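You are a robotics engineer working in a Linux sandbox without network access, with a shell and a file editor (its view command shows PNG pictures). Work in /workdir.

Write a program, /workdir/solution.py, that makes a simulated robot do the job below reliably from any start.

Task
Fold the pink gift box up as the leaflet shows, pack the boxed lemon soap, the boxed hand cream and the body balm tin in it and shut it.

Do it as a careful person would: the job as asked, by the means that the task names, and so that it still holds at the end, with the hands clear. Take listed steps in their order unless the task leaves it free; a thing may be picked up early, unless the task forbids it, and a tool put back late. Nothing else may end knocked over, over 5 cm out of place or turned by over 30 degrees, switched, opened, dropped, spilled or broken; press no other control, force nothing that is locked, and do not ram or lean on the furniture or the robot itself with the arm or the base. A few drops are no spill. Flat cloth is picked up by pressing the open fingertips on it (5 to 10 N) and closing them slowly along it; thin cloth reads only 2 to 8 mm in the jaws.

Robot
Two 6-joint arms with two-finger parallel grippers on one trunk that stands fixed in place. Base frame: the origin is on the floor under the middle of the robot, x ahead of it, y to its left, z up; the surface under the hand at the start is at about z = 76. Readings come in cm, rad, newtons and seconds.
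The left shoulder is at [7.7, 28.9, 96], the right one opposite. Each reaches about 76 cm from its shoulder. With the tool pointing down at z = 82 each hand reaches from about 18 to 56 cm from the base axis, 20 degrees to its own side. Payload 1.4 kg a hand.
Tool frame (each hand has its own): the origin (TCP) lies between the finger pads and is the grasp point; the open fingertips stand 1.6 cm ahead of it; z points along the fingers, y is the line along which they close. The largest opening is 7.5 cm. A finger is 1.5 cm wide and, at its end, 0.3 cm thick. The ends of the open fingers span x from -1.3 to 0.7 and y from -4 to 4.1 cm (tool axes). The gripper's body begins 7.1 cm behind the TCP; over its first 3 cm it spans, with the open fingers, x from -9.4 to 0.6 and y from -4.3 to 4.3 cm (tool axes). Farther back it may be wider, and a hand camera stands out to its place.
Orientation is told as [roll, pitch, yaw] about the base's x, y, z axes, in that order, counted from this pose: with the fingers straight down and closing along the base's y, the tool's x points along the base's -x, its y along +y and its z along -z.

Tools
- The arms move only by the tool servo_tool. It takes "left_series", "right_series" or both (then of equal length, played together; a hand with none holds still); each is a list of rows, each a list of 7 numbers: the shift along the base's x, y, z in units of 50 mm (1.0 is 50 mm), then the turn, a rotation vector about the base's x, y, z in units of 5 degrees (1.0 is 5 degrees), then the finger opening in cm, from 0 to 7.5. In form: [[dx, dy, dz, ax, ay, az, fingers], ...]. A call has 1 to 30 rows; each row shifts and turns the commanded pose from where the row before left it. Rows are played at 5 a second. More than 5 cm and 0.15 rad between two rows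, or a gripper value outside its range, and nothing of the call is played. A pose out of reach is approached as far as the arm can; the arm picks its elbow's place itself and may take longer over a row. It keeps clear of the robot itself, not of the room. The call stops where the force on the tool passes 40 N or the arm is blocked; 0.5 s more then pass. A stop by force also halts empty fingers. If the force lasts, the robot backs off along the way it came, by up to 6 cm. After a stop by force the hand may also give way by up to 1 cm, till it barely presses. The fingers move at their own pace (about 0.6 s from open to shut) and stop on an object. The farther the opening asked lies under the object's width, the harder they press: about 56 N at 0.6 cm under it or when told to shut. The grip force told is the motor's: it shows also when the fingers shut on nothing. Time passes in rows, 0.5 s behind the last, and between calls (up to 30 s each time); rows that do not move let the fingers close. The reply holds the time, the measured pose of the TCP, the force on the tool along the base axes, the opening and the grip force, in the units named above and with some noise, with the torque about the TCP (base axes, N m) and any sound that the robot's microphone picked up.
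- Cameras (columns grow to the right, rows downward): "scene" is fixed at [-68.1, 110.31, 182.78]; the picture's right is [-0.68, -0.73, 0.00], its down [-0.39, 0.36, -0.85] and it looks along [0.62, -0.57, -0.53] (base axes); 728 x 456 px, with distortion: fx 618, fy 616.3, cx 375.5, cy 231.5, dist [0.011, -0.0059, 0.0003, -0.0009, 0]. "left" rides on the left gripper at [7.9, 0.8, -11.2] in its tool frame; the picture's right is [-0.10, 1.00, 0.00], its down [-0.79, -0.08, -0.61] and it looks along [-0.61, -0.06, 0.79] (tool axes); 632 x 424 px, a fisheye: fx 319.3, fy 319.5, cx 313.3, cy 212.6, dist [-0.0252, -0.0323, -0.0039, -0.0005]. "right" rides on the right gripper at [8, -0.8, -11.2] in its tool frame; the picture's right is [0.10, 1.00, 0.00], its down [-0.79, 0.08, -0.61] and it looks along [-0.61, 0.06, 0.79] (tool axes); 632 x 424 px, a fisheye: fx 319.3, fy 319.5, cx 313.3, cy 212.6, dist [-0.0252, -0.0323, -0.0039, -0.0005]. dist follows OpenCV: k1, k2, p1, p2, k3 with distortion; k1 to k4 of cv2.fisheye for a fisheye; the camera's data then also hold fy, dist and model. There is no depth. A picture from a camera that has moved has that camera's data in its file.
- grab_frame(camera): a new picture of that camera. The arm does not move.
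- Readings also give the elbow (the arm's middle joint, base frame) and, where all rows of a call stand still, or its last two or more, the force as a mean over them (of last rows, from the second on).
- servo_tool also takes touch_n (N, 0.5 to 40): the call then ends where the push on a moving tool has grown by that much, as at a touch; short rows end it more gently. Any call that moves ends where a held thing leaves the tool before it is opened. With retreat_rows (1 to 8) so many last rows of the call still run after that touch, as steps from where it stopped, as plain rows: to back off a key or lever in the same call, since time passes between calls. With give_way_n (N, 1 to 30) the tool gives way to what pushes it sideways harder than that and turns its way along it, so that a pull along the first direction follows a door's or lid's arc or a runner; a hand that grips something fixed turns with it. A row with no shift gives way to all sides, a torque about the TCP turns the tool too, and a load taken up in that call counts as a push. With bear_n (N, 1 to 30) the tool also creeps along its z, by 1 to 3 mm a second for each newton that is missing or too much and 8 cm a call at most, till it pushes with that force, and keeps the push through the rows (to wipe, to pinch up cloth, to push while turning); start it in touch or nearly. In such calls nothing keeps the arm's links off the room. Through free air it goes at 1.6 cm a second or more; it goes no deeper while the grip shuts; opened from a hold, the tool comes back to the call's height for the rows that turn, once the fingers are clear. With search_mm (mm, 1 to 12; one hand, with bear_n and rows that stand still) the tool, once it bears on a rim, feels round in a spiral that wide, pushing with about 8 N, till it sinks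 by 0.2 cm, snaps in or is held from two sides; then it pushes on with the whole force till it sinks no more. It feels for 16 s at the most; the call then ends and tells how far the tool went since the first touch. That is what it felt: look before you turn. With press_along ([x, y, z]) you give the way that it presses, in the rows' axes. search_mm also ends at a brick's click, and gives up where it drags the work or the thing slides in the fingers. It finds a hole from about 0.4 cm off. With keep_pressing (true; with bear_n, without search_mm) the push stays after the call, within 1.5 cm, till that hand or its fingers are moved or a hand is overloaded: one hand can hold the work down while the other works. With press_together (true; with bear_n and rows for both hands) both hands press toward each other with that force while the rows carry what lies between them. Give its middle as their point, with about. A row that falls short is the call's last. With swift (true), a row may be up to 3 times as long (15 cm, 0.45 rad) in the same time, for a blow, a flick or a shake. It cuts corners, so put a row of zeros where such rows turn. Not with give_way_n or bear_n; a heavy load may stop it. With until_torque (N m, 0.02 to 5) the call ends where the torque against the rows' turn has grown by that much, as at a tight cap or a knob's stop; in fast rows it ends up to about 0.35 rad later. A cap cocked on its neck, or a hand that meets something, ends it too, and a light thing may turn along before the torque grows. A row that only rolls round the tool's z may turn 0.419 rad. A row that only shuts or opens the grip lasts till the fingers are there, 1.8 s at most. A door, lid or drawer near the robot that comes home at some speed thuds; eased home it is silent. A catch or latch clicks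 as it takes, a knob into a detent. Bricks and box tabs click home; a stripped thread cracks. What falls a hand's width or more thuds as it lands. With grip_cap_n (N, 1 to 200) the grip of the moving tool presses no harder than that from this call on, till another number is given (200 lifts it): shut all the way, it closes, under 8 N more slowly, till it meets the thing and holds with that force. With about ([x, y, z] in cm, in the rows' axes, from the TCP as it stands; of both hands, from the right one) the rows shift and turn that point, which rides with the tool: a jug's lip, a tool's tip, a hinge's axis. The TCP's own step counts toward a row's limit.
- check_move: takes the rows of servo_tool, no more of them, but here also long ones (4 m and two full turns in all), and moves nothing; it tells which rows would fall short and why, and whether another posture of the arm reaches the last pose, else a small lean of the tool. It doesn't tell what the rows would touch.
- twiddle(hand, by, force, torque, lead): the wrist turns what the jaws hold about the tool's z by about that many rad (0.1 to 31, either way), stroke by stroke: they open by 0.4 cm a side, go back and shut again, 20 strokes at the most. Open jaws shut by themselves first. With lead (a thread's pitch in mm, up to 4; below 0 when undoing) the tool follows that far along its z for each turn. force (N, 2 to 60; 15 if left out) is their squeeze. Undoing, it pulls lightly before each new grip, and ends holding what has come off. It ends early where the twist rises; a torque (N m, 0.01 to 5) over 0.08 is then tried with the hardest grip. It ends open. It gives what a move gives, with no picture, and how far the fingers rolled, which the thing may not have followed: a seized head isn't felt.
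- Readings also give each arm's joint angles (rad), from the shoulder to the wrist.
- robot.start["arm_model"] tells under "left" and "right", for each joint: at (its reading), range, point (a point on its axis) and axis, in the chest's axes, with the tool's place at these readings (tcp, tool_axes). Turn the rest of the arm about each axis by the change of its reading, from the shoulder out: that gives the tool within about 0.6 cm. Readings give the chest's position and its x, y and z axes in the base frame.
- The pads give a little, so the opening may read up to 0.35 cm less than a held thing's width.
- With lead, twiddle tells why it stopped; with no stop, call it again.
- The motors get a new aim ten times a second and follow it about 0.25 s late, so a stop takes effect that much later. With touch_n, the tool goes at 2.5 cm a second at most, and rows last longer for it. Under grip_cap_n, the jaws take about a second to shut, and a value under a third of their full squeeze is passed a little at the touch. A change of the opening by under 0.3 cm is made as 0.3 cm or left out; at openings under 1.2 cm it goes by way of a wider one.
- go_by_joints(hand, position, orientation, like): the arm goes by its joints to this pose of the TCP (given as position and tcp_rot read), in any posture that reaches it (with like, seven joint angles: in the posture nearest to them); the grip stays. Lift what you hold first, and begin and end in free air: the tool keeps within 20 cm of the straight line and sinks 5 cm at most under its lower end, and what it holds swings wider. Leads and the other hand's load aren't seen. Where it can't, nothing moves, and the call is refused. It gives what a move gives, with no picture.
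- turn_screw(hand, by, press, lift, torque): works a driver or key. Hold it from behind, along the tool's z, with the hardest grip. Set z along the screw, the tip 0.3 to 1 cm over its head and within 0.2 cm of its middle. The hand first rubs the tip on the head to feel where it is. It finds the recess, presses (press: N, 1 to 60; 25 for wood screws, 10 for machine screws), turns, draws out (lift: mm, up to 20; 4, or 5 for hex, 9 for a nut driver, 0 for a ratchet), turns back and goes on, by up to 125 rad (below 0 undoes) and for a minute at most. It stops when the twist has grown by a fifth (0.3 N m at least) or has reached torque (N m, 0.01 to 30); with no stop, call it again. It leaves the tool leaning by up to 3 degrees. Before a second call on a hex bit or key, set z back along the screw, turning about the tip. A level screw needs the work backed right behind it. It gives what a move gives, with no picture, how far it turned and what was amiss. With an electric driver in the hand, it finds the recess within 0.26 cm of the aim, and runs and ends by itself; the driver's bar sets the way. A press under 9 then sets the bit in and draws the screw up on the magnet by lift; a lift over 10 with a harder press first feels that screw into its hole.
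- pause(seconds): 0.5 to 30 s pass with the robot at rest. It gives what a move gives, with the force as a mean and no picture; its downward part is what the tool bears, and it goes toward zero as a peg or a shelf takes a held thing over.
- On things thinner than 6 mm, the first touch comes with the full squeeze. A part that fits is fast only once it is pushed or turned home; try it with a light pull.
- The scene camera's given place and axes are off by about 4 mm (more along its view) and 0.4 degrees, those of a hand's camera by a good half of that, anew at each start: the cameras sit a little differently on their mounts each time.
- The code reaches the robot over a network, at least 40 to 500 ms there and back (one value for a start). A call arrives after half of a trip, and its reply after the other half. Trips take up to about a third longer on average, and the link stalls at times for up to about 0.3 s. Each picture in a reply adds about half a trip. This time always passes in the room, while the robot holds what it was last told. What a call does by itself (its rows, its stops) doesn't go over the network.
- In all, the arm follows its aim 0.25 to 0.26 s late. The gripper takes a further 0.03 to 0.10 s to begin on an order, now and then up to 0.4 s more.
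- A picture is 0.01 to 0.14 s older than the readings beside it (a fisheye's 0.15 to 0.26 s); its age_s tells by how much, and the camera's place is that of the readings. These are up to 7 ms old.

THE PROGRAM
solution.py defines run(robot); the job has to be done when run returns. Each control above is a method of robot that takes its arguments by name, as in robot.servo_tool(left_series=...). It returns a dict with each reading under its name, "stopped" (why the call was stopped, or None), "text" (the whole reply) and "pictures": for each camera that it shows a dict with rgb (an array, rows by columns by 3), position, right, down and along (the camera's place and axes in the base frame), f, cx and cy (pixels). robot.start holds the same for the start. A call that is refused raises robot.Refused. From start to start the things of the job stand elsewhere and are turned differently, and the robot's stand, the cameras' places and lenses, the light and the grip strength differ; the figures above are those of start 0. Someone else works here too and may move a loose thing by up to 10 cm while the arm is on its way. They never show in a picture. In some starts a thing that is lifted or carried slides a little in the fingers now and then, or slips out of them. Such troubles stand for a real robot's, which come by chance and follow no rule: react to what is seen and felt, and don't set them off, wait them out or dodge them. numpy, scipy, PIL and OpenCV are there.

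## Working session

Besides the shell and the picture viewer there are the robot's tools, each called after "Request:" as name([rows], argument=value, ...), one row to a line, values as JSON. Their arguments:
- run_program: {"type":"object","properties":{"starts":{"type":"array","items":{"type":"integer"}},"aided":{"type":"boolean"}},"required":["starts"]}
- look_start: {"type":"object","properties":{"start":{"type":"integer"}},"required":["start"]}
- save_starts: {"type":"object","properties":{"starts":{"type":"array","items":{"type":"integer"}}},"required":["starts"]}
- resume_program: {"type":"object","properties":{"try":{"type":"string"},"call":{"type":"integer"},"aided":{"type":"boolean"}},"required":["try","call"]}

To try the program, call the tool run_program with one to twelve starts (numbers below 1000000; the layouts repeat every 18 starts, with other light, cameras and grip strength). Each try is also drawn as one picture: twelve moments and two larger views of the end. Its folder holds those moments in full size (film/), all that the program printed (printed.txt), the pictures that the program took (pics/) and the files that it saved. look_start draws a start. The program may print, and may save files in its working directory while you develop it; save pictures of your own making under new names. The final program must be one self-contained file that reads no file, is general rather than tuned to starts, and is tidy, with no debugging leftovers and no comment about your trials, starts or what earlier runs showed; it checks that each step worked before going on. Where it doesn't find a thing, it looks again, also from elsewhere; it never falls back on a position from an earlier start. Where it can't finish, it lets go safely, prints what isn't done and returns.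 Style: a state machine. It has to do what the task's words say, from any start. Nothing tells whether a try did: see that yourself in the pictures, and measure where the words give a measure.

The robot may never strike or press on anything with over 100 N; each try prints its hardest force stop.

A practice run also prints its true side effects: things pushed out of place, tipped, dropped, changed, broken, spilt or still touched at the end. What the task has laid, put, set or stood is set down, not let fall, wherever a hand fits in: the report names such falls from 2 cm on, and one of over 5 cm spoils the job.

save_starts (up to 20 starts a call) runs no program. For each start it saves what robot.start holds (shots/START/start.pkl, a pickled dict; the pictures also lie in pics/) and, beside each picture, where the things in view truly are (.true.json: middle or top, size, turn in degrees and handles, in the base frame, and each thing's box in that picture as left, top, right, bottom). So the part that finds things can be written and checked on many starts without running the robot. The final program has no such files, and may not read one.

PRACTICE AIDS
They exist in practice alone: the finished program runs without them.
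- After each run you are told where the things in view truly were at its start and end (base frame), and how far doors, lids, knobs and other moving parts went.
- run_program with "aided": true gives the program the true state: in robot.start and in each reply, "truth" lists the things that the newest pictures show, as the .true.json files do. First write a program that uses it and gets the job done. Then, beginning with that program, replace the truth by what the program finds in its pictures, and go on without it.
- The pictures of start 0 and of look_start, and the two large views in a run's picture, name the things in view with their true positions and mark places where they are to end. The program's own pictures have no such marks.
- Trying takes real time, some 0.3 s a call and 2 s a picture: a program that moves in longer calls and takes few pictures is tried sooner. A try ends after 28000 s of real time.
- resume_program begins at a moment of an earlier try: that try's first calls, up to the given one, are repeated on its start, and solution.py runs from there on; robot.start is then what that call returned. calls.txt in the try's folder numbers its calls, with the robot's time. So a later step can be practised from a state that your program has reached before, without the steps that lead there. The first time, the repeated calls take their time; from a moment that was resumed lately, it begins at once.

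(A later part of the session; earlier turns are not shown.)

```bash
cd /workdir; cat src/e_fold.py
```

```text
# ---------------------------------------------------------------- holding and moving the box

def finger_toward(R, toward, opening):
    """The inner face of that finger of a hand which lies toward some direction."""
    return np.sign(R[:, 1] @ toward) * opening / 2 * V


def pinch(arm, what):
    arm.grip(SHUT)
    if not arm.holds_card():
        raise Setback(f'the fingers missed the {what}')


def hold_down(arm, u, v, force, R=None):
    """Pin the box to the table with the shut fingertips."""
    if arm.hold != (u, v):
        R = hand(-90 * SIDE[arm.name], 0, -35 * SIDE[arm.name]) if R is None else R
        arm.bot.other(arm).park()
        arm.rise(9.5 if arm.hold else 0)
        arm.hover(vec(u, v, 10), R, opening=SHUT)
        arm.move(Goal(vec(u, v, 1.2), R), Goal(vec(u, v, .3), R, -force * UP), speed=2.5)
        arm.hold = u, v


def drag_blank(bot, name, u, travel):
    """Slide the flat blank under two pressed fingertips, which slip on it for part of their way."""
    arm, R, travel = bot.arm(name), hand(0, 5), travel @ bot.box.axes
    start = vec(u, -5 - .3 * travel[1], .27)
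    bot.other(arm).park()
    arm.hover(start + 6 * UP, R, opening=7.)
    arm.follow(Goal(start + UP, R), speed=2, repeats=1)
    arm.move(Goal(start, R, -10 * UP), speed=.5)
    force = 4.5 * unit(travel) - 10 * UP
    arm.move(Goal(start, R, force), Goal(start + travel, R, force), speed=1)
    arm.move(Goal(arm.where(), R), Goal(start + travel + 6 * UP, R), speed=2)
    bot.belief.state[:2] += .6 * (bot.box.axes @ travel)[:2]
    bot.belief.loosen(.5 + .2 * norm(travel), 5)
    arm.glance()


def take_side(arm, su, grasp):
    arm.bot.other(arm).park()
    arm.rise(9.5 if arm.hold else 0)
    arm.hover(grasp.at + 6 * UP, grasp.R, opening=4.5)
    arm.follow(grasp, speed=2, tolerance=.3, repeats=2)
    pinch(arm, side_name(su))
    arm.hold = 'side'


def shift_box(arm, grasp, pose, tilt=0.):
    """Take the box, held by a side, to a pose."""
    belief, goal = arm.bot.belief, Goal(tilted(tilt, grasp.at), rx(-rad(tilt)) @ grasp.R)
    arm.move(goal)
    belief.state[POSE] = pose
    belief.expect('base', tilt, 2 if tilt else .2)
    arm.move(goal)
    arm.follow(goal, speed=1.5, repeats=1)
    belief.loosen(.7, 3)


def release_side(arm):
    at, R = arm.pose()
    arm.move(Goal(at, R))
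    arm.grip(4.)
    arm.rise(9.5)
    arm.bot.belief.loosen(.5, 2)
    arm.glance()


def side_arm(bot, su):
    return bot.right if su == FAR else bot.left


def carry_box(bot, su, pose):
    arm = side_arm(bot, su)
    s = SIDE[arm.name]
    grasp = Goal(vec(SIDE_CREASE * su, 2 * s, 3.4), hand(-90 * s))
    take_side(arm, su, grasp)
    shift_box(arm, grasp, pose)
    release_side(arm)


# ---------------------------------------------------------------- the sides and their ears

def roll_up(arm, edge, out, level, cap, press, angles, span=None):
    """Give a flat panel a first bend: one finger presses behind its crease, the other lifts its edge.

    With a span, the pressing finger is first drawn up to that distance from the edge.
    """
    axis = np.cross(out, UP)

    def rolled(angle):
        return turn(rad(angle) * axis) @ level

    def heel(opening):
        return finger_toward(level, -out, opening + .54)

    spot, R = edge - 7.07 * out, rolled(-2)
    arm.bot.other(arm).park()
    arm.hover(spot + 6 * UP, R, heel(OPEN), OPEN)
    arm.follow(Goal(spot + 1.2 * UP, R), pad=heel(OPEN), speed=2)
    arm.move(Goal(spot + .27 * UP, R, -6 * UP, -.15 * axis), pad=heel(OPEN), speed=.4)
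    spot = arm.where(heel(OPEN))
    arm.move(Goal(spot, R, -press * UP, -.35 * axis), pad=heel(OPEN))
    if span:
        arm.grip(span, 22)
    arm.grip(span - .6 if span else SHUT, cap, rows=6)
    for angle in angles:
        pad = heel(arm.width if arm.width > 4 else 6.8)
        arm.move(Goal(vec(*arm.where(pad)[:2], spot[2]), rolled(angle), -press * UP, .3 * axis), pad=pad, spin=.03)
    arm.bot.wait(3)
    arm.move(Goal(spot + .3 * UP, rolled(angles[-1])), Goal(spot + 6 * UP, rolled(12)), pad=heel(OPEN), opening=OPEN, speed=2, cap=FULL_GRIP)
    arm.bot.belief.loosen(.4, 1.5)


def hold_for_side(bot, su):
    if su == FAR:
        off_plate = np.clip(bot.box.state[2] - rad(8), 0, rad(14))
        hold_down(bot.left, -2.5, 4, 18, rz(-off_plate) @ hand(-90, 0, -35))
    else:
        hold_down(bot.right, 2.5, -4, 18)


def room_to_lean(bot):
    """From 0 to 1, as the box stands farther from the robot's own plate."""
    return ramp(bot.box.place[0], 35.5, 39)


def loosen_side(bot, su):
    arm = side_arm(bot, su)
    s = SIDE[arm.name]
    roll_up(arm, vec((SIDE_CREASE + SIDE_HEIGHT) * su, 3.5 * s, 0), su * U, hand(-90 * s), 14, 22, (8, 14, 20))
    bot.belief.expect(side_name(su), max(8, bot.box[side_name(su)] + 3), 5)
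    arm.glance()


def lift_side(bot, su):
    """Catch the raised edge of a side with one finger and swing it past upright."""
    arm, out = side_arm(bot, su), su * U
    s = SIDE[arm.name]
    R = hand(-90 * s, -10 if su == FAR else 3 + 7 * room_to_lean(bot), -30 * s)
    pad, crease = finger_toward(R, out, OPEN) + .3 * U, vec(SIDE_CREASE * su, 4 * s, 0)

    def beside(distance, height, force=ZERO):
        return Goal(crease + distance * out + height * UP, R, force)

    hold_for_side(bot, su)
    arm.hover(beside(6, 7).at, R, pad, OPEN)
    arm.follow(beside(6, .8), pad=pad, speed=2, repeats=1)
    arm.move(beside(6, .1, -2 * UP), beside(SIDE_HEIGHT, .1, -5 * out - UP), pad=pad, speed=.5)
    lead = 0.
    for distance, height, lift in ((4.9, 1, 2.6), (4.5, 1.8, 2.4), (3.8, 2.6, 2), (2.9, 3.2, 1.3)):
        arm.move(beside(distance, height + lead, lift * UP - 4.5 * out), pad=pad, speed=.5)
        lead += .6 * (height - arm.where(pad)[2])
    arm.follow(beside(1, 3.5), beside(0, 3.5), beside(-.8, 3.5), pad=pad)
    arm.move(beside(2, 3.5), beside(5, 5), beside(5, 9), pad=pad)
    bot.belief.expect(side_name(su), 48, 8)
    bot.belief.loosen(.3, 1, 0)
    arm.inspect(side_name(su), {side_name(su): 10}, {side_name(su): 25})


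def crease_side(bot, su, extra=0.):
    """Press a side far inward for a while, so that it springs back to upright."""
    arm, out, name = side_arm(bot, su), su * U, side_name(su)
    s = SIDE[arm.name]
    R = hand(20, 0, 10) if su == FAR else hand(-90, 15 * room_to_lean(bot), -20)
    above = hand(20, 14, 10) if su == FAR else R
    crease = vec(SIDE_CREASE * su, 3 * s, HALF_CARD)

    def behind(angle, distance=3.9):
        way = polar(out, UP, angle + 90)
        standoff = HALF_CARD + np.abs(way @ R)[:2] @ (.6, .27)
        return crease + distance * polar(out, UP, angle) - standoff * way

    hold_for_side(bot, su)
    start = min(bot.box[name], 75)
    outside = vec(*behind(start - 10, 4.2)[:2], 0) + out
    arm.hover(outside + 8 * UP, above, opening=SHUT)
    arm.move(Goal(outside + 3 * UP, R))
    arm.follow(*(Goal(behind(a), R) for a in np.linspace(start, 132, 4)), repeats=0)
    arm.move(Goal(behind(143), R, vec(-5.5 * su, -2 * s, -(10 if su == FAR else 15) - extra)), speed=.5)
    bot.wait(6)
    arm.move(*(Goal(behind(a, r), R) for a, r in ((138, 3.9), (122, 4.2), (106, 4.8), (92, 6.5))), Goal(behind(85, 10), above))
    bot.belief.expect(name, 85, 6)
    bot.belief.loosen(.3, 1, 0)
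    arm.inspect(name, {name: 60}, *({ear_name(su, FRONT): a, ear_name(su, BACK): a} for a in (-12, -36)))


def ear_arm(bot, sv):
    return bot.left if sv == FRONT else bot.right


def turn_ear(bot, su, sv, most, rest=88):
    """Pinch an ear, swing it round to some angle, let the crease settle there and bring it back."""
    arm, name = ear_arm(bot, sv), ear_name(su, sv)
    if bot.box['front wall'] > 45:
        hold_down(bot.left, 0, 3, 15, hand(0, 0, -20))
    else:
        hold_down(bot.other(arm), 0, -11 if sv == FRONT else 12, 20 if sv == FRONT else 15)

    def grasp(angle, distance=4.4):
        crease = vec(SIDE_CREASE * su, EAR_CREASE * sv, 0) + 3.4 * polar(su * U, UP, bot.box[side_name(su)])
        return Goal(crease + distance * polar(sv * V, -su * U, angle), hand((angle - 90) * su * sv))

    flat = bot.box[name] < 35
    start = (0 if su == FAR else 32) if flat else bot.box[name]
    arm.hover(grasp(0 if flat else start, 4).at + 6 * UP, grasp(start).R, opening=OPEN if flat else 4.)
    if flat:
        arm.follow(Goal(grasp(0, 4).at + .5 * su * U, grasp(start).R), speed=2, tolerance=.4, repeats=2)
        arm.move(grasp(start), speed=.8, opening=SHUT)
    else:
        start = bot.box[name]
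        arm.follow(grasp(start), speed=2, repeats=1)
    pinch(arm, name)
    arm.move(*map(grasp, np.linspace(start, most, 12)[1:]))
    bot.wait(4)
    arm.move(*map(grasp, np.linspace(most, rest, 7)[1:]))
    arm.grip(3.)
    arm.move(Goal(grasp(rest).at + 6 * UP, grasp(rest).R), speed=2.5)
    bot.belief.expect(name, 86, 6)
    bot.belief.loosen(.3, 1, 2)
    arm.inspect(name, {name: 55})


# ---------------------------------------------------------------- the front wall

FRONT_CREASE = vec(0, 8.65, HALF_CARD)
FRONT_PANELS = ('front wall', 'wall top', 'inner wall')


def rising(angle):
    return polar(V, UP, angle)


def on_inner_wall(wall, bend, distance, u):
    """A point of the inner wall, with the front wall at one angle and the inner wall bent from it by another."""
    return FRONT_CREASE + u * U + 5.1 * rising(wall) + WALL_TOP * rising(wall + .3 * bend) + distance * rising(wall + bend)


def inner_bend(box):
    return box['wall top'] + box['inner wall']


def expect_front(belief, wall, bend, spread):
    for name, angle in zip(FRONT_PANELS, (wall, .2 * bend, .8 * bend)):
        belief.expect(name, angle, spread)


def loosen_front(bot):
    roll_up(bot.right, vec(-2.5, 19.35, 0), V, hand(), 11, 22, (14, 28), span=5.15)
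    bot.belief.expect('inner wall', max(6, bot.box['inner wall'] + 2), 4)
    bot.belief.expect('wall top', None, 1)
    bot.right.glance()


def prefold_front(bot):
    """Slip a finger under the inner wall, pinch it, and bend all three creases of the front."""
    arm, u, opening, R = bot.left, -3, 3.5, hand(0, 0, -35)
    pad, twist = finger_toward(R, V, opening), .22 * U

    def under(wall, depth):
        return Goal(on_inner_wall(wall, 14, 4.93, u) - depth * rising(55), R, 2.2 * rising(wall + 97) - 1.5 * rising(wall + 7))

    def held(wall, bend, force=ZERO, torque=ZERO):
        return Goal(on_inner_wall(wall, bend, 2.5, u), hand(0, 0, wall + bend - 90), force, torque, SHUT)

    hold_down(bot.right, 0, -3.5, 18)
    arm.hover(vec(u, 21, 4.5), hand(0, 0, -20), pad, opening)
    arm.follow(Goal(vec(u, 20.4, .45), R), pad=pad, speed=2)
    arm.move(Goal(vec(u, 19.6, .25), R, -UP), Goal(vec(u, 18.6, .25), R, -3 * V), pad=pad, speed=.5)
    arm.move(under(10, 1.3), under(22, 1.6), under(34, 2.1), under(42, 2.4), pad=pad, speed=.7)
    arm.move(held(42, 14, 2 * rising(140)), speed=.3)
    pinch(arm, 'inner wall')
    arm.move(held(22, 32, -2 * UP, twist / 2), held(3, 52, -10 * UP, twist), held(2, 80, -13 * UP, twist), held(2, 108, -13 * UP, twist))
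    bot.wait(4)
    arm.move(held(22, 82), held(46, 56, 2 * rising(136)), held(58, 44, 4 * rising(148)))
    bot.wait(3)
    arm.move(held(26, 62))
    arm.grip(5.)
    arm.move(Goal(on_inner_wall(26, 62, 7.5, u), hand(0, 0, -10)))
    expect_front(bot.belief, 22, 64, 7)
    arm.inspect('inner wall')


def fork(wall, bend, u, moment):
    """The hand with one finger behind the front wall and the other on the inner wall, which it bends over."""
    crease, distance = FRONT_CREASE + u * U, np.interp(bend, (120, 168), (3, 2.8))
    upper = on_inner_wall(wall, bend, distance, u) + HALF_CARD * rising(wall + bend - 90)
    height = min(3.6, upper[2] - HALF_CARD)
    lower = crease + height * rising(wall) + .2 * rising(wall - 90)
    span, middle = upper - lower, (upper + lower) / 2
    on_upper = moment / (distance + .4) * rising(wall + bend + 90)
    on_lower = max(0, 20 - np.cross(upper - crease, on_upper)[0]) / height * rising(wall + 90)
    return Goal(middle, hand(0, 0, -deg(np.arctan2(span[2], -span[1]))), on_upper + on_lower,
                np.cross(span / 200, on_upper - on_lower), min(OPEN, norm(span)))


def roll_front(bot):
    """Stand the front wall up and roll the wall top and the inner wall over the ears."""
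    arm, u = bot.left, -2.5
    pad, wall, bend = finger_toward(hand(0, 0, -48), V, OPEN), bot.box['front wall'], inner_bend(bot.box)

    def behind(angle, distance, lean, force=0.):
        return Goal(FRONT_CREASE + u * U + distance * rising(angle) + .2 * rising(angle - 90), hand(0, 0, lean),
                    force * rising(angle + 90))

    hold_down(bot.right, 0, -3.5, 18)
    arm.hover(vec(u, 17, 9), hand(0, 0, -25), pad, OPEN)
    arm.move(Goal(vec(u, 16.5, 4), hand(0, 0, -42)), pad=pad, speed=2)
    arm.follow(behind(wall - 12, 6.2, -48), pad=pad, speed=1.5, repeats=1)
    arm.move(behind(wall - 10, 4.4, -48), pad=pad, speed=.7)
    arm.move(behind(wall + 10, 4.2, -54, 2.5), behind(max(55, wall + 12), 4, -54, 4.5), behind(70, 3.8, -54, 5.5), pad=pad, speed=.6)
    arm.follow(*(behind(angle, 3.6, -54) for angle in (80, 86, 88)), pad=pad, repeats=0)
    lead = ZERO
    for angle in (np.clip(bend, 55, 66), 70, 80, 90, 100, 110, 120, 132, 144, 156, 168):
        goal = fork(86, angle, u, 22 * ramp(angle, min(bend, 66), min(bend, 66) + 45))
        arm.move(goal._replace(at=goal.at + lead), speed=.5, spin=.06)
        lead = np.clip(lead + .6 * (goal.at - arm.where()) * (V + UP), -3, 3)
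    arm.move(Goal(vec(u, 8.35, 2.4), hand(), vec(0, -3, -4), opening=SHUT), speed=.4, spin=.06)
    arm.grip(SHUT, rows=2)
    click_front(bot)


def click_front(bot):
    """With the double wall between the fingers, bear down on its top until the tabs go home."""
    arm, R, bot.heard = bot.left, hand(0, -26), ''
    arm.grip(SHUT, 10, rows=2)
    arm.move(Goal(vec(-4, 8.3, 3.2), hand(0, -12), -3 * U), Goal(vec(-5.5, 8.3, 3.2), R, -3 * U), speed=.6, spin=.06)
    for height, force in ((2.4, 4), (2, 9), (1.6, 15), (1.4, 22)):
        arm.move(Goal(vec(-5.5, 8.3, height), R, -force * UP, .1 * force * V), speed=.4)
    arm.grip(3.)
    arm.move(Goal(vec(-5.5, 8.3, 8), hand(0, -10)))
    arm.move(Goal(vec(0, 9, 10), hand(0, 0, -10)))
    for name, angle in zip(FRONT_PANELS, (90, 78, 102)):
        bot.belief.expect(name, angle, 5)
    bot.belief.loosen(.4, 1.5, 2)
    arm.inspect('front wall', {'front wall': 50, 'wall top': 40, 'inner wall': 70}, {'front wall': 30, 'wall top': 25, 'inner wall': 35})


def level_wall_top(bot):
    arm, R = bot.left, hand(-90)
    bot.right.park()
    arm.hover(vec(0, 8, 9), R, opening=SHUT)
    arm.follow(Goal(vec(0, 8, 6.2), R))
    arm.move(Goal(vec(0, 8, 5.3), R, -28 * UP), speed=.5)
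    arm.move(Goal(vec(0, 8, 9), R))
    bot.belief.expect('wall top', 84, 3)
    bot.belief.expect('inner wall', 96, 3)
    bot.belief.loosen(.4, 1.5)
    arm.glance()
```

```bash
cd /workdir; cat src/f_lid.py src/g_pack.py
```

```text
# ---------------------------------------------------------------- the back wall and the lid

TRAY_GRASP = Goal(vec(-SIDE_CREASE, 4, 2.8), hand(-90, 0, -27))


def lid_frame(wall, lid):
    """The lid's crease, the way along the lid and the way out of its inner face, for two crease angles."""
    return (vec(0, -8.65, HALF_CARD) + 5.11 * polar(-V, UP, wall), polar(-V, UP, wall + lid), polar(-V, UP, wall + lid + 90))


def hold_tray(bot, pose=None, tilt=0.):
    """Have the near side in the left hand, with the box at some pose: tipped up, or pressed on the table."""
    arm = bot.left
    if arm.hold != 'side':
        take_side(arm, NEAR, TRAY_GRASP)
    if pose is not None:
        shift_box(arm, TRAY_GRASP, pose, tilt)
        if not tilt:
            arm.move(Goal(arm.where(), TRAY_GRASP.R, -12 * UP))
        arm.glance()


def raise_lid(bot):
    """Tip the box up, put a finger under the lid, and swing the back wall up as the box comes down."""
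    left, right = bot.arms

    def tipped(tilt, torque=ZERO):
        return Goal(tilted(tilt, TRAY_GRASP.at), rx(-rad(tilt)) @ TRAY_GRASP.R, torque=torque)

    def under(tilt, wall, lid, gap, force=0., lean=45):
        crease, along, inward = lid_frame(wall, lid)
        return Goal(tilted(tilt, crease + 16 * along - gap * inward), hand(-75, 15, lean), force * inward)

    hold_tray(bot)
    right.fly(vec(0, -38, 9), hand(-75, 15, 30), opening=SHUT)
    left.move(*(tipped(tilt, -.07 * U) for tilt in (10, 20, 27)))
    right.move(under(27, -3, -2, 5), speed=2)
    bot.play({left: left.way([tipped(18), tipped(9), TRAY_GRASP._replace(force=-12 * UP)], spin=.05),
              right: right.way([under(18, 15, 8, 1.5, 1), under(9, 35, 12, .5, 1), under(0, 52, 12, .3, 1)])})
    right.move(under(0, 70, 10, .3, 1, 40), under(0, 90, 14, .3, 1, 40))
    bot.wait(4)
    right.move(under(0, 70, 10, .3, 0, 40), under(0, 50, 4, 3, 0, 40), under(0, 30, 0, 4, 0, 40))
    bot.belief.expect('back wall', 38, 8)
    bot.belief.expect('lid', 0, 4)
    for name in ('flap', wing_name(FAR), wing_name(NEAR)):
        bot.belief.expect(name, None, 1)
    bot.belief.loosen(.7, 2.5, 2)
    left.inspect('back wall', {'back wall': 5})


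def fold_wing(bot, su, most=158):
    """Pinch a wing from above and swing it far in over the lid."""
    arm, name = bot.right, wing_name(su)

    def grasp(angle, wall=None, twist=0.):
        box = bot.box
        crease, along, inward = lid_frame(box['back wall'] if wall is None else wall, box['lid'])
        out, tip = polar(su * U, inward, angle), rx(-rad(box['base']))
        z, x = -polar(along, out, 5), -polar(out, along, -5)
        return Goal(tilted(box['base'], crease + WING_CREASE * su * U + 13.2 * along + 3.7 * out),
                    tip @ np.array([x, np.cross(z, x), z]).T, torque=tip @ np.cross(U, inward) * su * twist)

    def drawn_back(goal, distance):
        return goal._replace(at=goal.at - distance * goal.R[:, 2])

    arm.hover(*drawn_back(grasp(bot.box[name]), 5.5)[:2], opening=OPEN)
    start, wall = bot.box[name], bot.box['back wall']
    arm.move(drawn_back(grasp(start), 3), speed=2)
    arm.follow(grasp(start), speed=1, tolerance=.3, repeats=2)
    pinch(arm, name)
    raised = wall + 10 * (su == FAR)
    arm.move(*(grasp(a, np.interp(a, (start, start + 60), (wall, raised)), .18) for a in np.linspace(start, most, 12)[1:]))
    bot.wait(4)
    arm.move(*map(grasp, np.linspace(most, 95, 6)[1:]))
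    arm.grip(3.)
    arm.move(drawn_back(grasp(95), 6), speed=2.5)
    bot.belief.expect(name, 90, 6)
    bot.belief.loosen(.4, 1.5, 2.5)
    arm.inspect(name, {name: 55})


def fold_flap(bot, most=108):
    """Pinch the flap by its end and bend it in; it is left springy, so that it will hold the lid shut."""
    arm = bot.right

    def grasp(wall, lid, angle, back=0., torque=ZERO):
        crease, along, inward = lid_frame(wall, lid)
        out = polar(along, inward, angle)
        R = np.array([-U, np.cross(out, U), -out]).T @ ry(rad(-25))
        return Goal(crease + LID * along + 2.3 * out + 2 * U - back * R[:, 2], R, torque=torque)

    def angles():
        return vec(bot.box['back wall'], bot.box['lid'], bot.box['flap'])

    arm.hover(*grasp(*angles(), back=6)[:2], opening=OPEN)
    start, bent = angles(), vec(24, 5, most)
    rest = vec(start[0] + 3, start[1], 55)
    arm.follow(grasp(*start), speed=1, tolerance=.3, repeats=2)
    pinch(arm, 'flap')
    arm.move(*(grasp(*a, torque=-.15 * U) for a in np.linspace(start, bent, 9)[1:]))
    bot.wait(4)
    arm.move(*(grasp(*a) for a in np.linspace(bent, rest, 7)[1:]))
    arm.grip(5.)
    arm.move(grasp(*rest, back=6))
    bot.belief.expect('flap', 55, 7)
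    bot.belief.loosen(.4, 1.5, 3)
    arm.inspect('flap', {'flap': 25})


def shut_lid(bot):
    """The right hand brings the lid over while the left one tucks its flap in; then the lid is pressed home."""
    left, right = bot.arms
    u, stop, pusher = 2 * U, hand(0, 0, -50), hand(0, 0, -38)
    upper, lower = finger_toward(hand(), V, 7.26), finger_toward(hand(), -V, 7.)
    behind_wall = vec(2, -8.9, 3.3)

    def on_lid(wall, lid, distance, force=1., gap=0.):
        crease, along, inward = lid_frame(wall, lid)
        return Goal(crease + distance * along - (HALF_CARD + gap) * inward + u, hand(0, 0, 55), force * inward)

    def on_flap(gape, angle, distance, gap=.15):
        crease, along, inward = lid_frame(90, 90 - gape)
        return (crease + LID * along + distance * polar(along, inward, angle)
                + (HALF_CARD + gap) * polar(along, inward, angle - 90) - u)

    right.park()
    left.hover(vec(-2, 11, 6), stop, opening=SHUT)
    left.follow(Goal(vec(-2, 9.1, 3.8), stop), repeats=1)
    left.hold, wall = 'box', bot.box['back wall']
    right.hover(on_lid(wall, 0, 15.5, gap=2.5).at, hand(0, 0, 55), upper, 7.)
    right.move(on_lid(wall + 5, 0, 15.5, .5), on_lid(60, 3, 15), on_lid(78, 8, 13), on_lid(89, 14, 10, 1.5), pad=upper)
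    right.move(on_lid(90, 26, 8, 2.5), on_lid(90, 36, 6.8, 3), pad=upper, speed=.8)
    right.follow(Goal(behind_wall, hand(0, 0, 55)), pad=lower, repeats=1)
    for lean in (48, 42):
        right.move(Goal(behind_wall, hand(0, 0, lean), vec(0, 1, -2), -.15 * U), pad=lower, spin=.04)
    left.move(Goal(vec(-2, 13, 5), pusher), Goal(vec(-2, 12.5, 11.5), pusher), Goal(on_flap(26, 55, 3.7, .8), pusher))
    for lean, gape, angle, distance in ((39, 26, 60, 3.7), (39, 26, 85, 3.6), (39, 26, 110, 3.5), (39, 26, 112, 3.4),
                                        (33, 19, 110, 3.2), (28, 13, 108, 2.8), (25, 10, 104, 2.2)):
        goals = {right: (Goal(behind_wall, hand(0, 0, lean)), lower),
                 left: (Goal(on_flap(gape, angle, distance) - .9 * V * (angle > 100), pusher), ZERO)}
        bot.play({arm: arm.way([goal], pad, speed=.5, spin=.05, give=arm.order - arm.joints) for arm, (goal, pad) in goals.items()})
    left.move(Goal(vec(-2, 9, 7.5), pusher), Goal(vec(-2, 11, 9), pusher))
    right.move(Goal(behind_wall, hand(0, 0, 18), -4 * UP, -.3 * U), pad=lower, spin=.04)
    left.move(Goal(vec(-2, 8, 9), pusher), Goal(vec(-2, 6.5, 6.8), pusher))
    left.follow(Goal(vec(-2, 6.5, 5.9), pusher), Goal(vec(-2, 6.5, 5.3), pusher), repeats=2)
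    bot.wait(4)
    right.move(Goal(behind_wall + vec(0, -3, 8), hand(0, 0, 15)), pad=lower, speed=2)
    left.move(Goal(vec(-2, 8, 9), pusher), Goal(vec(-2, 12, 14), pusher))
    left.hold = None
    for name, angle in (('back wall', 90), ('lid', 90), ('flap', 90)):
        bot.belief.expect(name, angle, 4)
    bot.belief.loosen(1, 4)
    left.inspect('lid', {'back wall': 60, 'lid': 40, 'flap': 60}, {'back wall': 85, 'lid': 70, 'flap': 70})


# ---------------------------------------------------------------- packing

GRASP_HEIGHT, CARRY_HEIGHT = .7, 8.
SPOTS = {CREAM: ((5, 0, 90),), TIN: tuple((-2.8, 3.5, a) for a in range(0, 180, 30)), SOAP: ((-2.5, -3.8, 0), (-3.3, -3.2, 90))}
OTHER_SPOTS = tuple(itertools.product(np.arange(-4.5, 5, 1.5), np.arange(-5, 5, 1.5), (0, 90)))
TABLE_SPOTS = tuple(itertools.product((14, 16, 18), range(-24, 25, 4), range(0, 180, 30)))
FREE_FLOOR = np.array([(-7.6, -8), (7.6, 6.9)])


class Grasp(NamedTuple):
    """How an arm is to take a good (base frame) and where it is to set it down (the box's axes)."""
    arm: Arm
    tip: np.ndarray
    R: np.ndarray
    spot: Goal


def grasp_axes(azimuth, across, along):
    """A hand that closes across some direction, tipped across and along that direction (degrees)."""
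    return rz(rad(azimuth)) @ rx(rad(across)) @ ry(rad(along)) @ DOWN


def on_free_floor(box, good, pose):
    """Whether a good lies in the box where neither the wings nor the flap will meet it."""
    points = box.local(good.outline(pose))
    return (points[:, :2] > FREE_FLOOR[0]).all() and (points[:, :2] < FREE_FLOOR[1]).all() and points[:, 2].max() < 4.4


def find_spot(bot, arm, good, along, things, spots):
    """The roomiest of these spots at which a hand that is tipped so far can set the good down, or None."""
    box, others = bot.box, np.vstack([b for name, b in bot.things.items() if name != good.name] + [TRUNK])
    card, found = box.surface(), []
    for u, v, angle in spots:
        pose = np.r_[box.world(vec(u, v, .3)), box.state[2] + rad(angle)]
        body, at = good.balls(pose)[:, :3], vec(u, v, .3 + GRASP_HEIGHT)
        handy = norm(pose[:2] - SHOULDER[arm.name]) < 48 and cdist(body, card).min() > 3.5
        if (handy or on_free_floor(box, good, pose)) and cdist(body, others[:, :3]).min() > 2.9:
            for R in (grasp_axes(angle + flip, 0, along) for flip in (0, 180)):
                postures, margins = zip(*(arm.solve(at + rise * UP, R) for rise in (0, 3, 7)))
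                if min(margins) > .13:
                    gap = min(arm.gap(q, good.size[1] + 1, things) for q in postures)
                    found.append((min(gap, 1.3) + .1 * min(*margins, .5), Goal(at, R)))
    room, spot = max(found, key=lambda entry: entry[0], default=(0, None))
    return spot if room > .45 else None


def plan_grasp(bot, good, pose, arms):
    """The most upright way to take a good and put it in the box or, if it lies far off, nearer by; or None."""
    card = bot.box.surface(rims=True)
    things = np.vstack([balls(card[card[:, 2] > TABLE + .6], .14), TRUNK,
                        *(b for name, b in bot.things.items() if name not in (good.name, 'strip'))])
    tip, opening = pose[:3] + GRASP_HEIGHT * UP, min(OPEN, good.size[1] + 2)
    azimuths = range(0, 360, 15) if good.round else (deg(pose[3]), deg(pose[3]) + 180)
    most = 0 if good.round else deg(np.arctan(1.6 / good.size[1]))
    far_off = min(norm(pose[:2] - SHOULDER[h]) for h in HANDS) > 51
    choices = [(SPOTS[good], 0), (OTHER_SPOTS, 50)] + [(TABLE_SPOTS, 7)] * int(far_off)
    ways = [way for way in itertools.product(range(-24, 25, 3), range(-40, 41, 5), choices) if abs(way[0]) <= most]
    spot_for = functools.lru_cache(None)(lambda arm, along, spots: find_spot(bot, arm, good, along, things, spots))
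    for across, along, (spots, _) in sorted(ways, key=lambda way: abs(way[0]) + .3 * abs(way[1]) + way[2][1]):
        found = []
        for arm, azimuth in itertools.product(arms, azimuths):
            R = grasp_axes(azimuth, across, along)
            postures, margins = zip(*(arm.reach(tip + rise * UP, R) for rise in (0, 5)))
            if (min(margins) > .08 and (hand_corners(opening)[8:] @ R.T + tip)[:, 2].min() > TABLE + 1.5
                    and min(arm.gap(q, opening, things) for q in postures) > .3 and spot_for(arm, along, spots)):
                found.append((min(margins), Grasp(arm, tip, R, spot_for(arm, along, spots))))
        if found:
            return max(found, key=lambda entry: entry[0])[1]
    return None


def in_box_axes(box, tip, R):
    return Goal(box.local(tip), box.axes.T @ R)


def raised(goal, height):
    return goal._replace(at=goal.at + height * UP)


def pack_good(bot, good, grasp):
    """Take a good from where the hand hovers over it, and set it down in the box."""
    arm, width, spot = grasp.arm, good.size[1], grasp.spot
    goal = in_box_axes(bot.box, grasp.tip, grasp.R)

    def check_hold():
        if abs(arm.width - width) > .8:
            raise Setback(f'the {good.name} is not in the fingers')

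    arm.follow(raised(goal, 2.5), speed=2, repeats=1)
    arm.follow(goal, speed=1.5, tolerance=.3, repeats=2)
    arm.grip(SHUT, 25, rows=6)
    check_hold()
    arm.load = (good.outline(vec(0, 0, -GRASP_HEIGHT, np.arctan2(grasp.R[1, 0], grasp.R[0, 0])))) @ grasp.R
    del bot.things[good.name]
    arm.move(raised(goal, 2.5), speed=1)
    check_hold()
    arm.move(Goal(vec(*goal.at[:2] - 3 * unit(goal.at[:2]), CARRY_HEIGHT), goal.R), speed=2)
    check_hold()
    arm.fly(vec(*spot.at[:2], CARRY_HEIGHT), spot.R, floor=CARRY_HEIGHT - 1)
    check_hold()
    before = bot.box.place
    arm.glance()
    if norm(bot.box.place - before) > 1:
        arm.fly(vec(*spot.at[:2], CARRY_HEIGHT), spot.R, floor=CARRY_HEIGHT - 1)
    arm.follow(raised(spot, 6), raised(spot, 3), speed=2, repeats=1)
    arm.follow(spot, speed=1, repeats=1)
    check_hold()
    arm.load = arm.load[:0]
    arm.grip(width + 1, rows=3)
    arm.move(raised(spot, 7), speed=2.5)


def draw_nearer(bot, good, pose):
    """Hook a fingertip behind one end of a good and draw that end toward the robot."""
    arm = bot.left if pose[1] > 0 else bot.right
    toward = unit(np.r_[SHOULDER[arm.name] - pose[:2], 0])
    along = polar(U, V, deg(pose[3]))
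    along *= np.sign(along @ toward) * (not good.round)
    behind = unit(-toward + (toward @ along) * along)
    start = pose[:3] + along * (good.size[0] / 2 - 1.2) + behind * (good.size[1] / 2 + 1.5) + 1. * UP
    end = start - behind * (1.5 + .5 * good.size[0])
    things = np.vstack([b for name, b in bot.things.items() if name not in (good.name, 'strip')])
    for lean, yaw in itertools.product(range(10, 56, 5), (90, -90, 0)):
        R = rz(np.arctan2(-toward[1], -toward[0])) @ hand(yaw, lean)
        postures, margins = zip(*(arm.reach(p, R) for p in (start + 4 * UP, start, end)))
        if min(margins) > .08 and min(arm.gap(q, SHUT, things) for q in postures) > 0:
            start, end = (in_box_axes(bot.box, p, R) for p in (start, end))
            bot.other(arm).park()
            arm.fly(*raised(start, 4)[:2], opening=SHUT)
            arm.follow(raised(start, 2.5), start, repeats=2)
            arm.follow(*(start._replace(at=p) for p in np.linspace(start.at, end.at, 4)[1:]), repeats=1)
            arm.move(Goal(end.at + .2 * (start.at - end.at) + UP, end.R), raised(end, 6))
            return arm
    raise Setback(f'the {good.name} is out of reach')
```

```bash
cd /workdir; cat src/h_job.py
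```

```text
# ---------------------------------------------------------------- the job

class State(enum.Enum):
    SURVEY = 'the box and the things around it are found'
    SIDES = 'the sides are up'
    EARS = 'the ears are turned in'
    FRONT_WALL = 'the front wall is rolled over the ears and locked'
    BACK_WALL = 'the back wall is up'
    WINGS = 'the wings of the lid are turned in'
    FLAP = 'the flap of the lid is turned in'
    PACK = 'the goods are packed'
    LID = 'the lid is shut'
    RECOVER = 'the hands have let go'
    DONE = 'the hands are clear'


class GiveUp(Exception):
    """A step has been tried too often."""


SIDE_STATIONS = {FAR: (32.5, -7, 0), NEAR: (38.5, -8, 0)}
EAR_STATION, FRONT_STATION, LID_STATION = (33.5, -10.4, 0), (32.5, -10.4, 0), (33, -7, 0)
WING_STATION, WING_TILT, FLAP_STATION, SHUT_STATION = (33, -1, -28), 12, (33, -2, -3), (33, -8, 0)
SURVEY_POSES = ((35, 6, 93, 0, 25, 0), (33, 6, 87, -80, 0, -10), (31, 4, 84, 20, -5, -25))
LEAFLET_POSES = (((27, 24, 98), 35, 15), ((24, 16, 100), 45, 30), ((24, 30, 100), 15, 30))
BOX_POSES = ((0, 2, 17, 0, 0), (0, 6, 14, -70, -15), (-6, 10, 22, 0, 0))
GOODS_POSES = ((40, 8, 92, 30), (42, 22, 92, 25), (34, 14, 100, 20), (28, 8, 95, 0))
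# How the creases may stand when a step has been broken off.
HALF_DONE = {
    State.SIDES: [{side_name(su): a} for su in (FAR, NEAR) for a in (5, 25, 50, 85)],
    State.EARS: [{ear_name(su, sv): a} for su in (FAR, NEAR) for sv in (FRONT, BACK) for a in (0, 45, 88)],
    State.FRONT_WALL: [dict(zip(FRONT_PANELS, a)) for a in ((0, 3, 6), (18, 5, 15), (28, 12, 45), (50, 12, 72), (60, 40, 70), (90, 78, 102))],
    State.BACK_WALL: [{'back wall': a, 'lid': 0} for a in (2, 20, 40)],
    State.WINGS: [{wing_name(su): a} for su in (FAR, NEAR) for a in (0, 45, 90)],
    State.FLAP: [{'flap': a} for a in (0, 30, 55)],
    State.LID: [{'back wall': a, 'lid': b, 'flap': c} for a, b, c in ((40, 0, 55), (55, 15, 60), (65, 40, 60), (85, 70, 70), (90, 90, 90))]}


def pose_distance(a, b):
    return norm((a - b) * (1, 1, 25))


class Job:
    """The state machine. Each state does one piece of work, looks at the result and names the next state."""

    def __init__(self, robot):
        self.bot, self.tries, self.goods = Bot(robot), collections.Counter(), {}
        self.state, self.interrupted, self.side_order, self.packed = State.SURVEY, None, (FAR, NEAR), set()

    def run(self):
        work = {State.SURVEY: self.survey, State.SIDES: self.raise_sides, State.EARS: self.turn_ears,
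                State.FRONT_WALL: self.fold_front, State.BACK_WALL: self.raise_back, State.WINGS: self.turn_wings,
                State.FLAP: self.turn_flap, State.PACK: self.pack, State.LID: self.shut, State.RECOVER: self.recover}
        try:
            while self.state is not State.DONE:
                try:
                    self.state = work[self.state]()
                except (Setback, self.bot.robot.Refused) as trouble:
                    print(f'Setback: {trouble}.')
                    self.count('recovering', most=25)
                    self.interrupted = self.interrupted if self.state is State.RECOVER else self.state
                    self.state = State.RECOVER
        except GiveUp as reason:
            steps = list(State)[:-2]
            first = steps.index(self.interrupted if self.state is State.RECOVER else self.state)
            print(f'Stopped: {reason}. Not done: ' + '; '.join(step.value for step in steps[first:]) + '.')
        self.let_go()

    @property
    def box(self):
        return self.bot.box

    def count(self, *what, most):
        self.tries[what] += 1
        if self.tries[what] > most:
            raise GiveUp(' '.join(map(str, what)) + f' was tried {most} times')

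    # ------------------------------------------------------------ looking around

    def look_from(self, arm, tip, R, opening, guesses=()):
        """A view from a pose in the base frame, or None if the arm has no room there."""
        links, margin = arm.reach(vec(*tip), R)
        if margin < .08 or arm.room(links, opening, self.bot.obstacles(arm)) < 1.5:
            return None
        arm.fly_to(links, opening)
        view = self.bot.view(arm.name)
        view.fit = self.bot.look(view, *guesses)
        return view

    def survey(self):
        bot = self.bot
        self.count('finding the box', most=3)
        pictures = bot.robot.start['pictures'] if self.tries['finding the box',] == 1 else {}
        views = [bot.view(camera, pictures.get(camera)) for camera in (SCENE, *HANDS)]
        bot.belief.reset(POSE, bot.seek(views, vec(35, 0, 0), (16, 24, rad(48))), (3, 3, .1))
        for view in views[1:]:
            bot.look(view)
        self.find_leaflet(views)
        for arm in bot.arms:
            s, y = SIDE[arm.name], np.clip(self.box.place[1] - 4, -8, 2)
            bot.other(arm).park()
            own = [self.look_from(arm, (x, y + s * side, z), hand(s * yaw, lean_u, s * lean_v), OPEN)
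                   for x, side, z, yaw, lean_u, lean_v in SURVEY_POSES]
            own = [view for view in own if view]
            if not any(view.fit.sound for view in own):
                raise Setback(f'the {arm.name} camera does not find the box')
            bot.belief.measure(PART[arm.name][SEAT], *fit_seat([view.picture for view in own], arm.seat))
            views += own
        for good in GOODS:
            self.find_good(good, views)
        self.mark_strip()
        if self.box.place[0] > 35 and self.clearance(vec(SIDE_STATIONS[NEAR][0], *self.box.state[1:3])) > 1.5:
            self.side_order = NEAR, FAR
        return State.SIDES

    def find_leaflet(self, views):
        for tip, yaw, lean in LEAFLET_POSES:
            view = self.look_from(self.bot.left, tip, rz(rad(yaw)) @ hand(0, lean), SHUT)
            views = views + [view] * bool(view)
            leaflet = find_leaflet(views)
            if leaflet is not None:
                self.bot.things['leaflet'] = leaflet
                return

    def note_good(self, good, pose):
        if pose is not None:
            self.goods[good], self.bot.things[good.name] = pose, good.balls(pose)
        return pose is not None

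    def find_good(self, good, views):
        """Find a good in these views or, failing that, in new ones from here and there."""
        bot, around = self.bot, self.goods.get(good, vec(55, -3))
        for view in views:
            view.place(bot.belief.state)
        if self.note_good(good, find_good(good, views, around, 32, TABLE + .8)):
            return True
        for (x, y, z, lean), arm in itertools.product(GOODS_POSES, bot.arms[::-1]):
            bot.other(arm).park()
            view = self.look_from(arm, (x, SIDE[arm.name] * y - 4, z), hand(0, lean), SHUT)
            if view and self.note_good(good, find_good(good, [view], around, 45, TABLE + .8)):
                return True
        return False

    def mark_strip(self):
        """The goods lie in a row on a wooden strip, with tall things behind it."""
        places = np.array([pose[:3] * (U + V) for pose in self.goods.values()])
        if len(places) > 1:
            along = np.linalg.svd(places - places.mean(0))[2][0]
            axes = np.array([np.cross(along, UP) * np.sign(along[1]), along, UP])
            middle, length = places.mean(0) + TABLE * UP, np.arange(-19, 19.1, 2)
            self.bot.things['strip'] = balls(grid((-3, 0, 3), length, [.5]) @ axes + middle, .6)
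            behind = np.vstack([grid([6.5], length, np.arange(1, 9, 2)), grid([9], length, np.arange(9, 17, 2))])
            self.bot.things['behind'] = balls(behind @ axes + middle, .8)

    def look_at_box(self, guesses):
        """Look the box over from several sides, until two views agree with what is believed and nothing is in doubt."""
        bot, agreed = self.bot, 0
        for (u, v, z, yaw, lean_v), arm in itertools.product(BOX_POSES, bot.arms):
            s, tip = SIDE[arm.name], self.box.world(vec(u, SIDE[arm.name] * v, z))
            bot.other(arm).park()
            view = self.look_from(arm, (np.clip(tip[0], 27, 42), *tip[1:]), hand(s * yaw, 0, s * lean_v), SHUT, guesses)
            agreed += bool(view and view.fit.sound)
            if view and bot.doubted and view.fit.shows(bot.doubted):
                bot.doubted = None
            if agreed >= 2 and not bot.doubted:
                break
        bot.doubted = None
        if not agreed:
            views = [bot.view(camera) for camera in (SCENE, *HANDS)]
            bot.belief.reset(POSE, bot.seek(views, vec(35, -5, 0), (18, 26, rad(60))), (3, 3, .1))
            raise Setback('the box is not seen')

    # ------------------------------------------------------------ placing the box

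    def clearance(self, pose, tilt=0., nudge=0.):
        """The gap between the box at some pose and the things around it, if the strip with the goods gave way by a nudge."""
        card = Box(np.r_[pose, rad(tilt), self.box.state[4:]]).surface(rims=True)
        things = np.vstack([TRUNK, *(b + vec(nudge * (name not in ('leaflet', 'behind')), 0, 0, 0) for name, b in self.bot.things.items())])
        things = things[norm(things[:, :2] - pose[:2], axis=1) < 38]
        return (cdist(card, things[:, :3]) - things[:, 3]).min()

    def station(self, wanted, routines, leeway=2.5, tilt=0.):
        """A pose near the wanted one with room for some routines, or at least for the first; None if the box may stay."""
        here, standing = self.box.state[POSE], any(self.box[side_name(su)] > 70 for su in (FAR, NEAR))
        wanted = vec(*wanted[:2], rad(wanted[2]) if standing else here[2])

        def roomy(pose, slack, count=None):
            return self.bot.can(lambda bot: [routine(bot) for routine in routines[:count]], pose, slack)

        if pose_distance(here, wanted) < leeway and roomy(here, .2):
            return None
        offsets = grid(np.arange(-6, 6.1), np.arange(-10, 10.1, 2), rad([0, -5, 5, -10, 10]) if standing else [0])
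        poses = wanted + sorted(offsets, key=lambda offset: pose_distance(offset, 0))
        for count, slack, nudge in ((None, .9, 0), (None, .4, 0), (1, .9, 0), (1, .4, 0), (1, .4, 1.5), (1, .4, 2.5), (1, 0, 3.2)):
            nudge *= standing
            if count and roomy(here, min(slack, .3) - .1, count):
                return None
            on_the_way = min(slack, self.clearance(here, tilt, nudge) - .3)
            for pose in itertools.islice((pose for pose in poses if self.clearance(pose, tilt, nudge) > slack), 100):
                if roomy(pose, slack, count) and all(self.clearance(p, tilt, nudge) > on_the_way for p in np.linspace(here, pose, 5)[1:-1]):
                    return None if pose_distance(here, pose) < leeway and roomy(here, .2, count) else pose
        if roomy(here, -.5, 1):
            return None
        raise GiveUp('there is no place at which the arms have room')

    def moved_for(self, wanted, routines, leeway=2.5):
        """Move the box if some routines need that, and tell whether it did."""
        pose, bot = self.station(wanted, routines, leeway), self.bot
        if pose is None:
            return False
        self.count('moving the box', most=30)
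        if bot.left.hold == 'side':
            release_side(bot.left)
        here, standing = self.box.state[POSE], [su for su in (NEAR, FAR) if self.box[side_name(su)] > 70]
        if standing:
            su = next((su for slack in (.6, 0) for su in standing if bot.can(lambda b: carry_box(b, su, pose), here, slack)), standing[-1])
            carry_box(bot, su, pose)
        else:
            travel = np.r_[(pose - here)[:2], 0] / .7
            travel *= min(1, 12 / norm(travel))
            middle = np.clip(-.3 * travel @ self.box.axes[:, 0], -4, 4)
            ways = list(itertools.product(HANDS if self.box.world(-5 * V)[1] + .2 * travel[1] > 0 else HANDS[::-1], np.linspace(middle, 7, 4)))
            way = next((way for slack in (.8, 0) for way in ways if bot.can(lambda b: drag_blank(b, *way, travel), here, slack)), ways[3])
            drag_blank(bot, *way, travel)
        return True

    # ------------------------------------------------------------ folding

    def raise_sides(self):
        todo = [su for su in self.side_order if self.box[side_name(su)] < 81]
        if not todo:
            return State.EARS
        su = todo[0]
        name = side_name(su)
        bends, lifts = self.tries['loosening the', name], self.tries['lifting the', name]
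        loose = bends > lifts and self.box[name] > (7 if bends > lifts + 1 else 11)
        steps = [('loosening the', loosen_side), ('lifting the', lift_side),
                 ('creasing the', functools.partial(crease_side, extra=3 * self.tries['creasing the', name]))]
        steps = steps[2 if self.box[name] > 30 else int(loose):]
        if not self.moved_for(SIDE_STATIONS[su], [functools.partial(step, su=su) for _, step in steps], 4 if len(steps) == 3 else 20):
            self.count(steps[0][0], name, most=6)
            steps[0][1](self.bot, su)
        return State.SIDES

    def ears_to_turn(self, ends):
        return [(su, sv) for sv in ends for su in (NEAR, FAR)
                if not 84 < self.box[ear_name(su, sv)] < 98 and self.tries['turning the', ear_name(su, sv)] < 3]

    def turn_ear(self, bot, su, sv):
        angle = bot.box[ear_name(su, sv)]
        turn_ear(bot, su, sv, 151 if angle < 72 else 60 if angle > 98 else 135)

    def turn_ears(self):
        todo = self.ears_to_turn((FRONT, BACK))
        if not todo:
            return State.FRONT_WALL
        if not self.moved_for(EAR_STATION, [functools.partial(self.turn_ear, su=su, sv=sv) for su, sv in todo], 3):
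            self.count('turning the', ear_name(*todo[0]), most=3)
            self.turn_ear(self.bot, *todo[0])
        return State.EARS

    def fold_front(self):
        wall, bend = self.box['front wall'], inner_bend(self.box)
        bends, folds = self.tries['loosen_front',], self.tries['prefold_front',]
        if wall > 82 and bend > 160:
            if self.tries['level_wall_top',]:
                return State.BACK_WALL
            steps = (level_wall_top,)
        elif wall > 15 and bend > 30:
            steps = (roll_front,)
        else:
            steps = (loosen_front, prefold_front, roll_front)[int(bends - 2 * folds >= (2 if bend > 4.5 else 3)):]
        if not self.moved_for(FRONT_STATION, steps, 2.5 if len(steps) == 3 else 20):
            self.count(steps[0].__name__, most=9 if len(steps) == 3 else 5)
            steps[0](self.bot)
        return State.FRONT_WALL

    def raise_back(self):
        if self.box['back wall'] > 28:
            return State.WINGS
        ears = self.ears_to_turn([BACK])
        if ears:
            self.count('turning the', ear_name(*ears[0]), most=3)
            self.turn_ear(self.bot, *ears[0])
        elif not self.moved_for(LID_STATION, [raise_lid]):
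            self.count('raising the back wall', most=4)
            raise_lid(self.bot)
        return State.BACK_WALL

    def turn_wings(self):
        todo = [su for su in (NEAR, FAR) if self.box[wing_name(su)] < 84]
        if not todo:
            return State.FLAP
        pose = self.station(WING_STATION, [lambda bot: (hold_tray(bot, bot.box.state[POSE], WING_TILT), fold_wing(bot, todo[0]))],
                            6, WING_TILT)
        if pose is not None or self.box['base'] < 5:
            self.bot.right.park()
            hold_tray(self.bot, self.box.state[POSE] if pose is None else pose, WING_TILT)
        self.count('turning the', wing_name(todo[0]), most=4)
        fold_wing(self.bot, todo[0])
        return State.WINGS

    def turn_flap(self):
        if self.box['flap'] > 42:
            self.bot.right.park()
            if self.bot.left.hold:
                release_side(self.bot.left)
            return State.PACK
        pose = self.station(FLAP_STATION, [lambda bot: (hold_tray(bot), fold_flap(bot))], 3)
        if pose is not None or self.box['base'] > 5 or self.bot.left.hold != 'side':
            self.bot.right.park()
            hold_tray(self.bot, self.box.state[POSE] if pose is None else pose)
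        self.count('turning the flap', most=4)
        fold_flap(self.bot)
        return State.FLAP

    # ------------------------------------------------------------ packing and shutting

    def pack(self):
        bot, todo = self.bot, [good for good in GOODS if good not in self.packed]
        if not todo:
            return State.LID
        good = todo[0]
        self.count('packing the', good.name, most=10)
        if good.name not in bot.things and not self.find_good(good, [bot.view(camera) for camera in HANDS]):
            raise Setback(f'the {good.name} is not seen')
        if on_free_floor(self.box, good, self.goods[good]):
            self.packed.add(good)
            return State.PACK
        grasp = plan_grasp(bot, good, self.goods[good], bot.arms)
        if grasp is None:
            arm = draw_nearer(bot, good, self.goods[good])
            self.see_good(arm, good, self.goods[good], 10, TABLE + .7)
            return State.PACK
        arm, before = grasp.arm, self.goods[good]
        bot.other(arm).park()
        arm.fly(*raised(in_box_axes(self.box, grasp.tip, grasp.R), 5)[:2], opening=min(OPEN, good.size[1] + 3))
        if self.see_good(arm, good, before, 14, before[2]) and norm((self.goods[good] - before)[:2]) < 1.5:
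            grasp = plan_grasp(bot, good, self.goods[good], [arm])
            if grasp and norm(rotvec(self.box.axes @ arm.pose()[1] @ grasp.R.T)) < .45:
                pack_good(bot, good, grasp)
                self.see_good(arm, good, self.box.world(grasp.spot.at), 8, TABLE + .3)
        return State.PACK

    def see_good(self, arm, good, around, radius, height):
        """Look for a good from where an arm is; if it is not seen there, forget where it was."""
        view = self.bot.view(arm.name)
        self.bot.look(view)
        self.bot.things.pop(good.name, None)
        return self.note_good(good, find_good(good, [view], around, radius, height))

    def shut(self):
        if self.box['back wall'] > 80 and self.box['back wall'] + self.box['lid'] > 174:
            return State.DONE
        for good in GOODS:
            self.bot.things.pop(good.name, None)
        if not self.moved_for(SHUT_STATION, [shut_lid], 7):
            self.count('shutting the lid', most=3)
            shut_lid(self.bot)
        return State.LID

    # ------------------------------------------------------------ letting go

    def let_go(self):
        """Set down what the hands hold, open them, and take them away from the box."""
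        for arm in self.bot.arms[::-1]:
            for step in (self.set_down, self.open_fingers, self.draw_back, Arm.park):
                try:
                    step(arm)
                except (Setback, self.bot.robot.Refused) as trouble:
                    print(f'While letting go: {trouble}.')

    def set_down(self, arm):
        at, R = arm.pose()
        if arm.hold == 'side' and at[2] > TRAY_GRASP.at[2] + .8:
            self.bot.belief.expect('base', 0, .2)
            arm.move(TRAY_GRASP)
        elif len(arm.load) and arm.width > 2:
            arm.move(Goal(vec(*at[:2], 1), R), speed=1)
        elif arm.give.any():
            arm.move(Goal(at, R))

    def open_fingers(self, arm):
        arm.load = arm.load[:0]
        if arm.width > .1 and arm.where()[2] < 25 or arm.cap < FULL_GRIP:
            arm.grip(min(OPEN, arm.width + 2))

    def draw_back(self, arm):
        (at, R), arm.hold = arm.pose(), None
        if arm.room(arm.links(), arm.opening, self.bot.obstacles(arm)) < 1.5:
            off_plate = max(0, 1.5 - arm.plate_gap()) * self.box.axes[0]
            arm.move(Goal(at - 4 * R[:, 2] + UP + off_plate, R))

    def recover(self):
        self.let_go()
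        if self.interrupted is not State.SURVEY:
            self.bot.belief.loosen(2, 6, 6)
            self.look_at_box(HALF_DONE.get(self.interrupted, ()))
        return self.interrupted


def run(robot):
    Job(robot).run()
```

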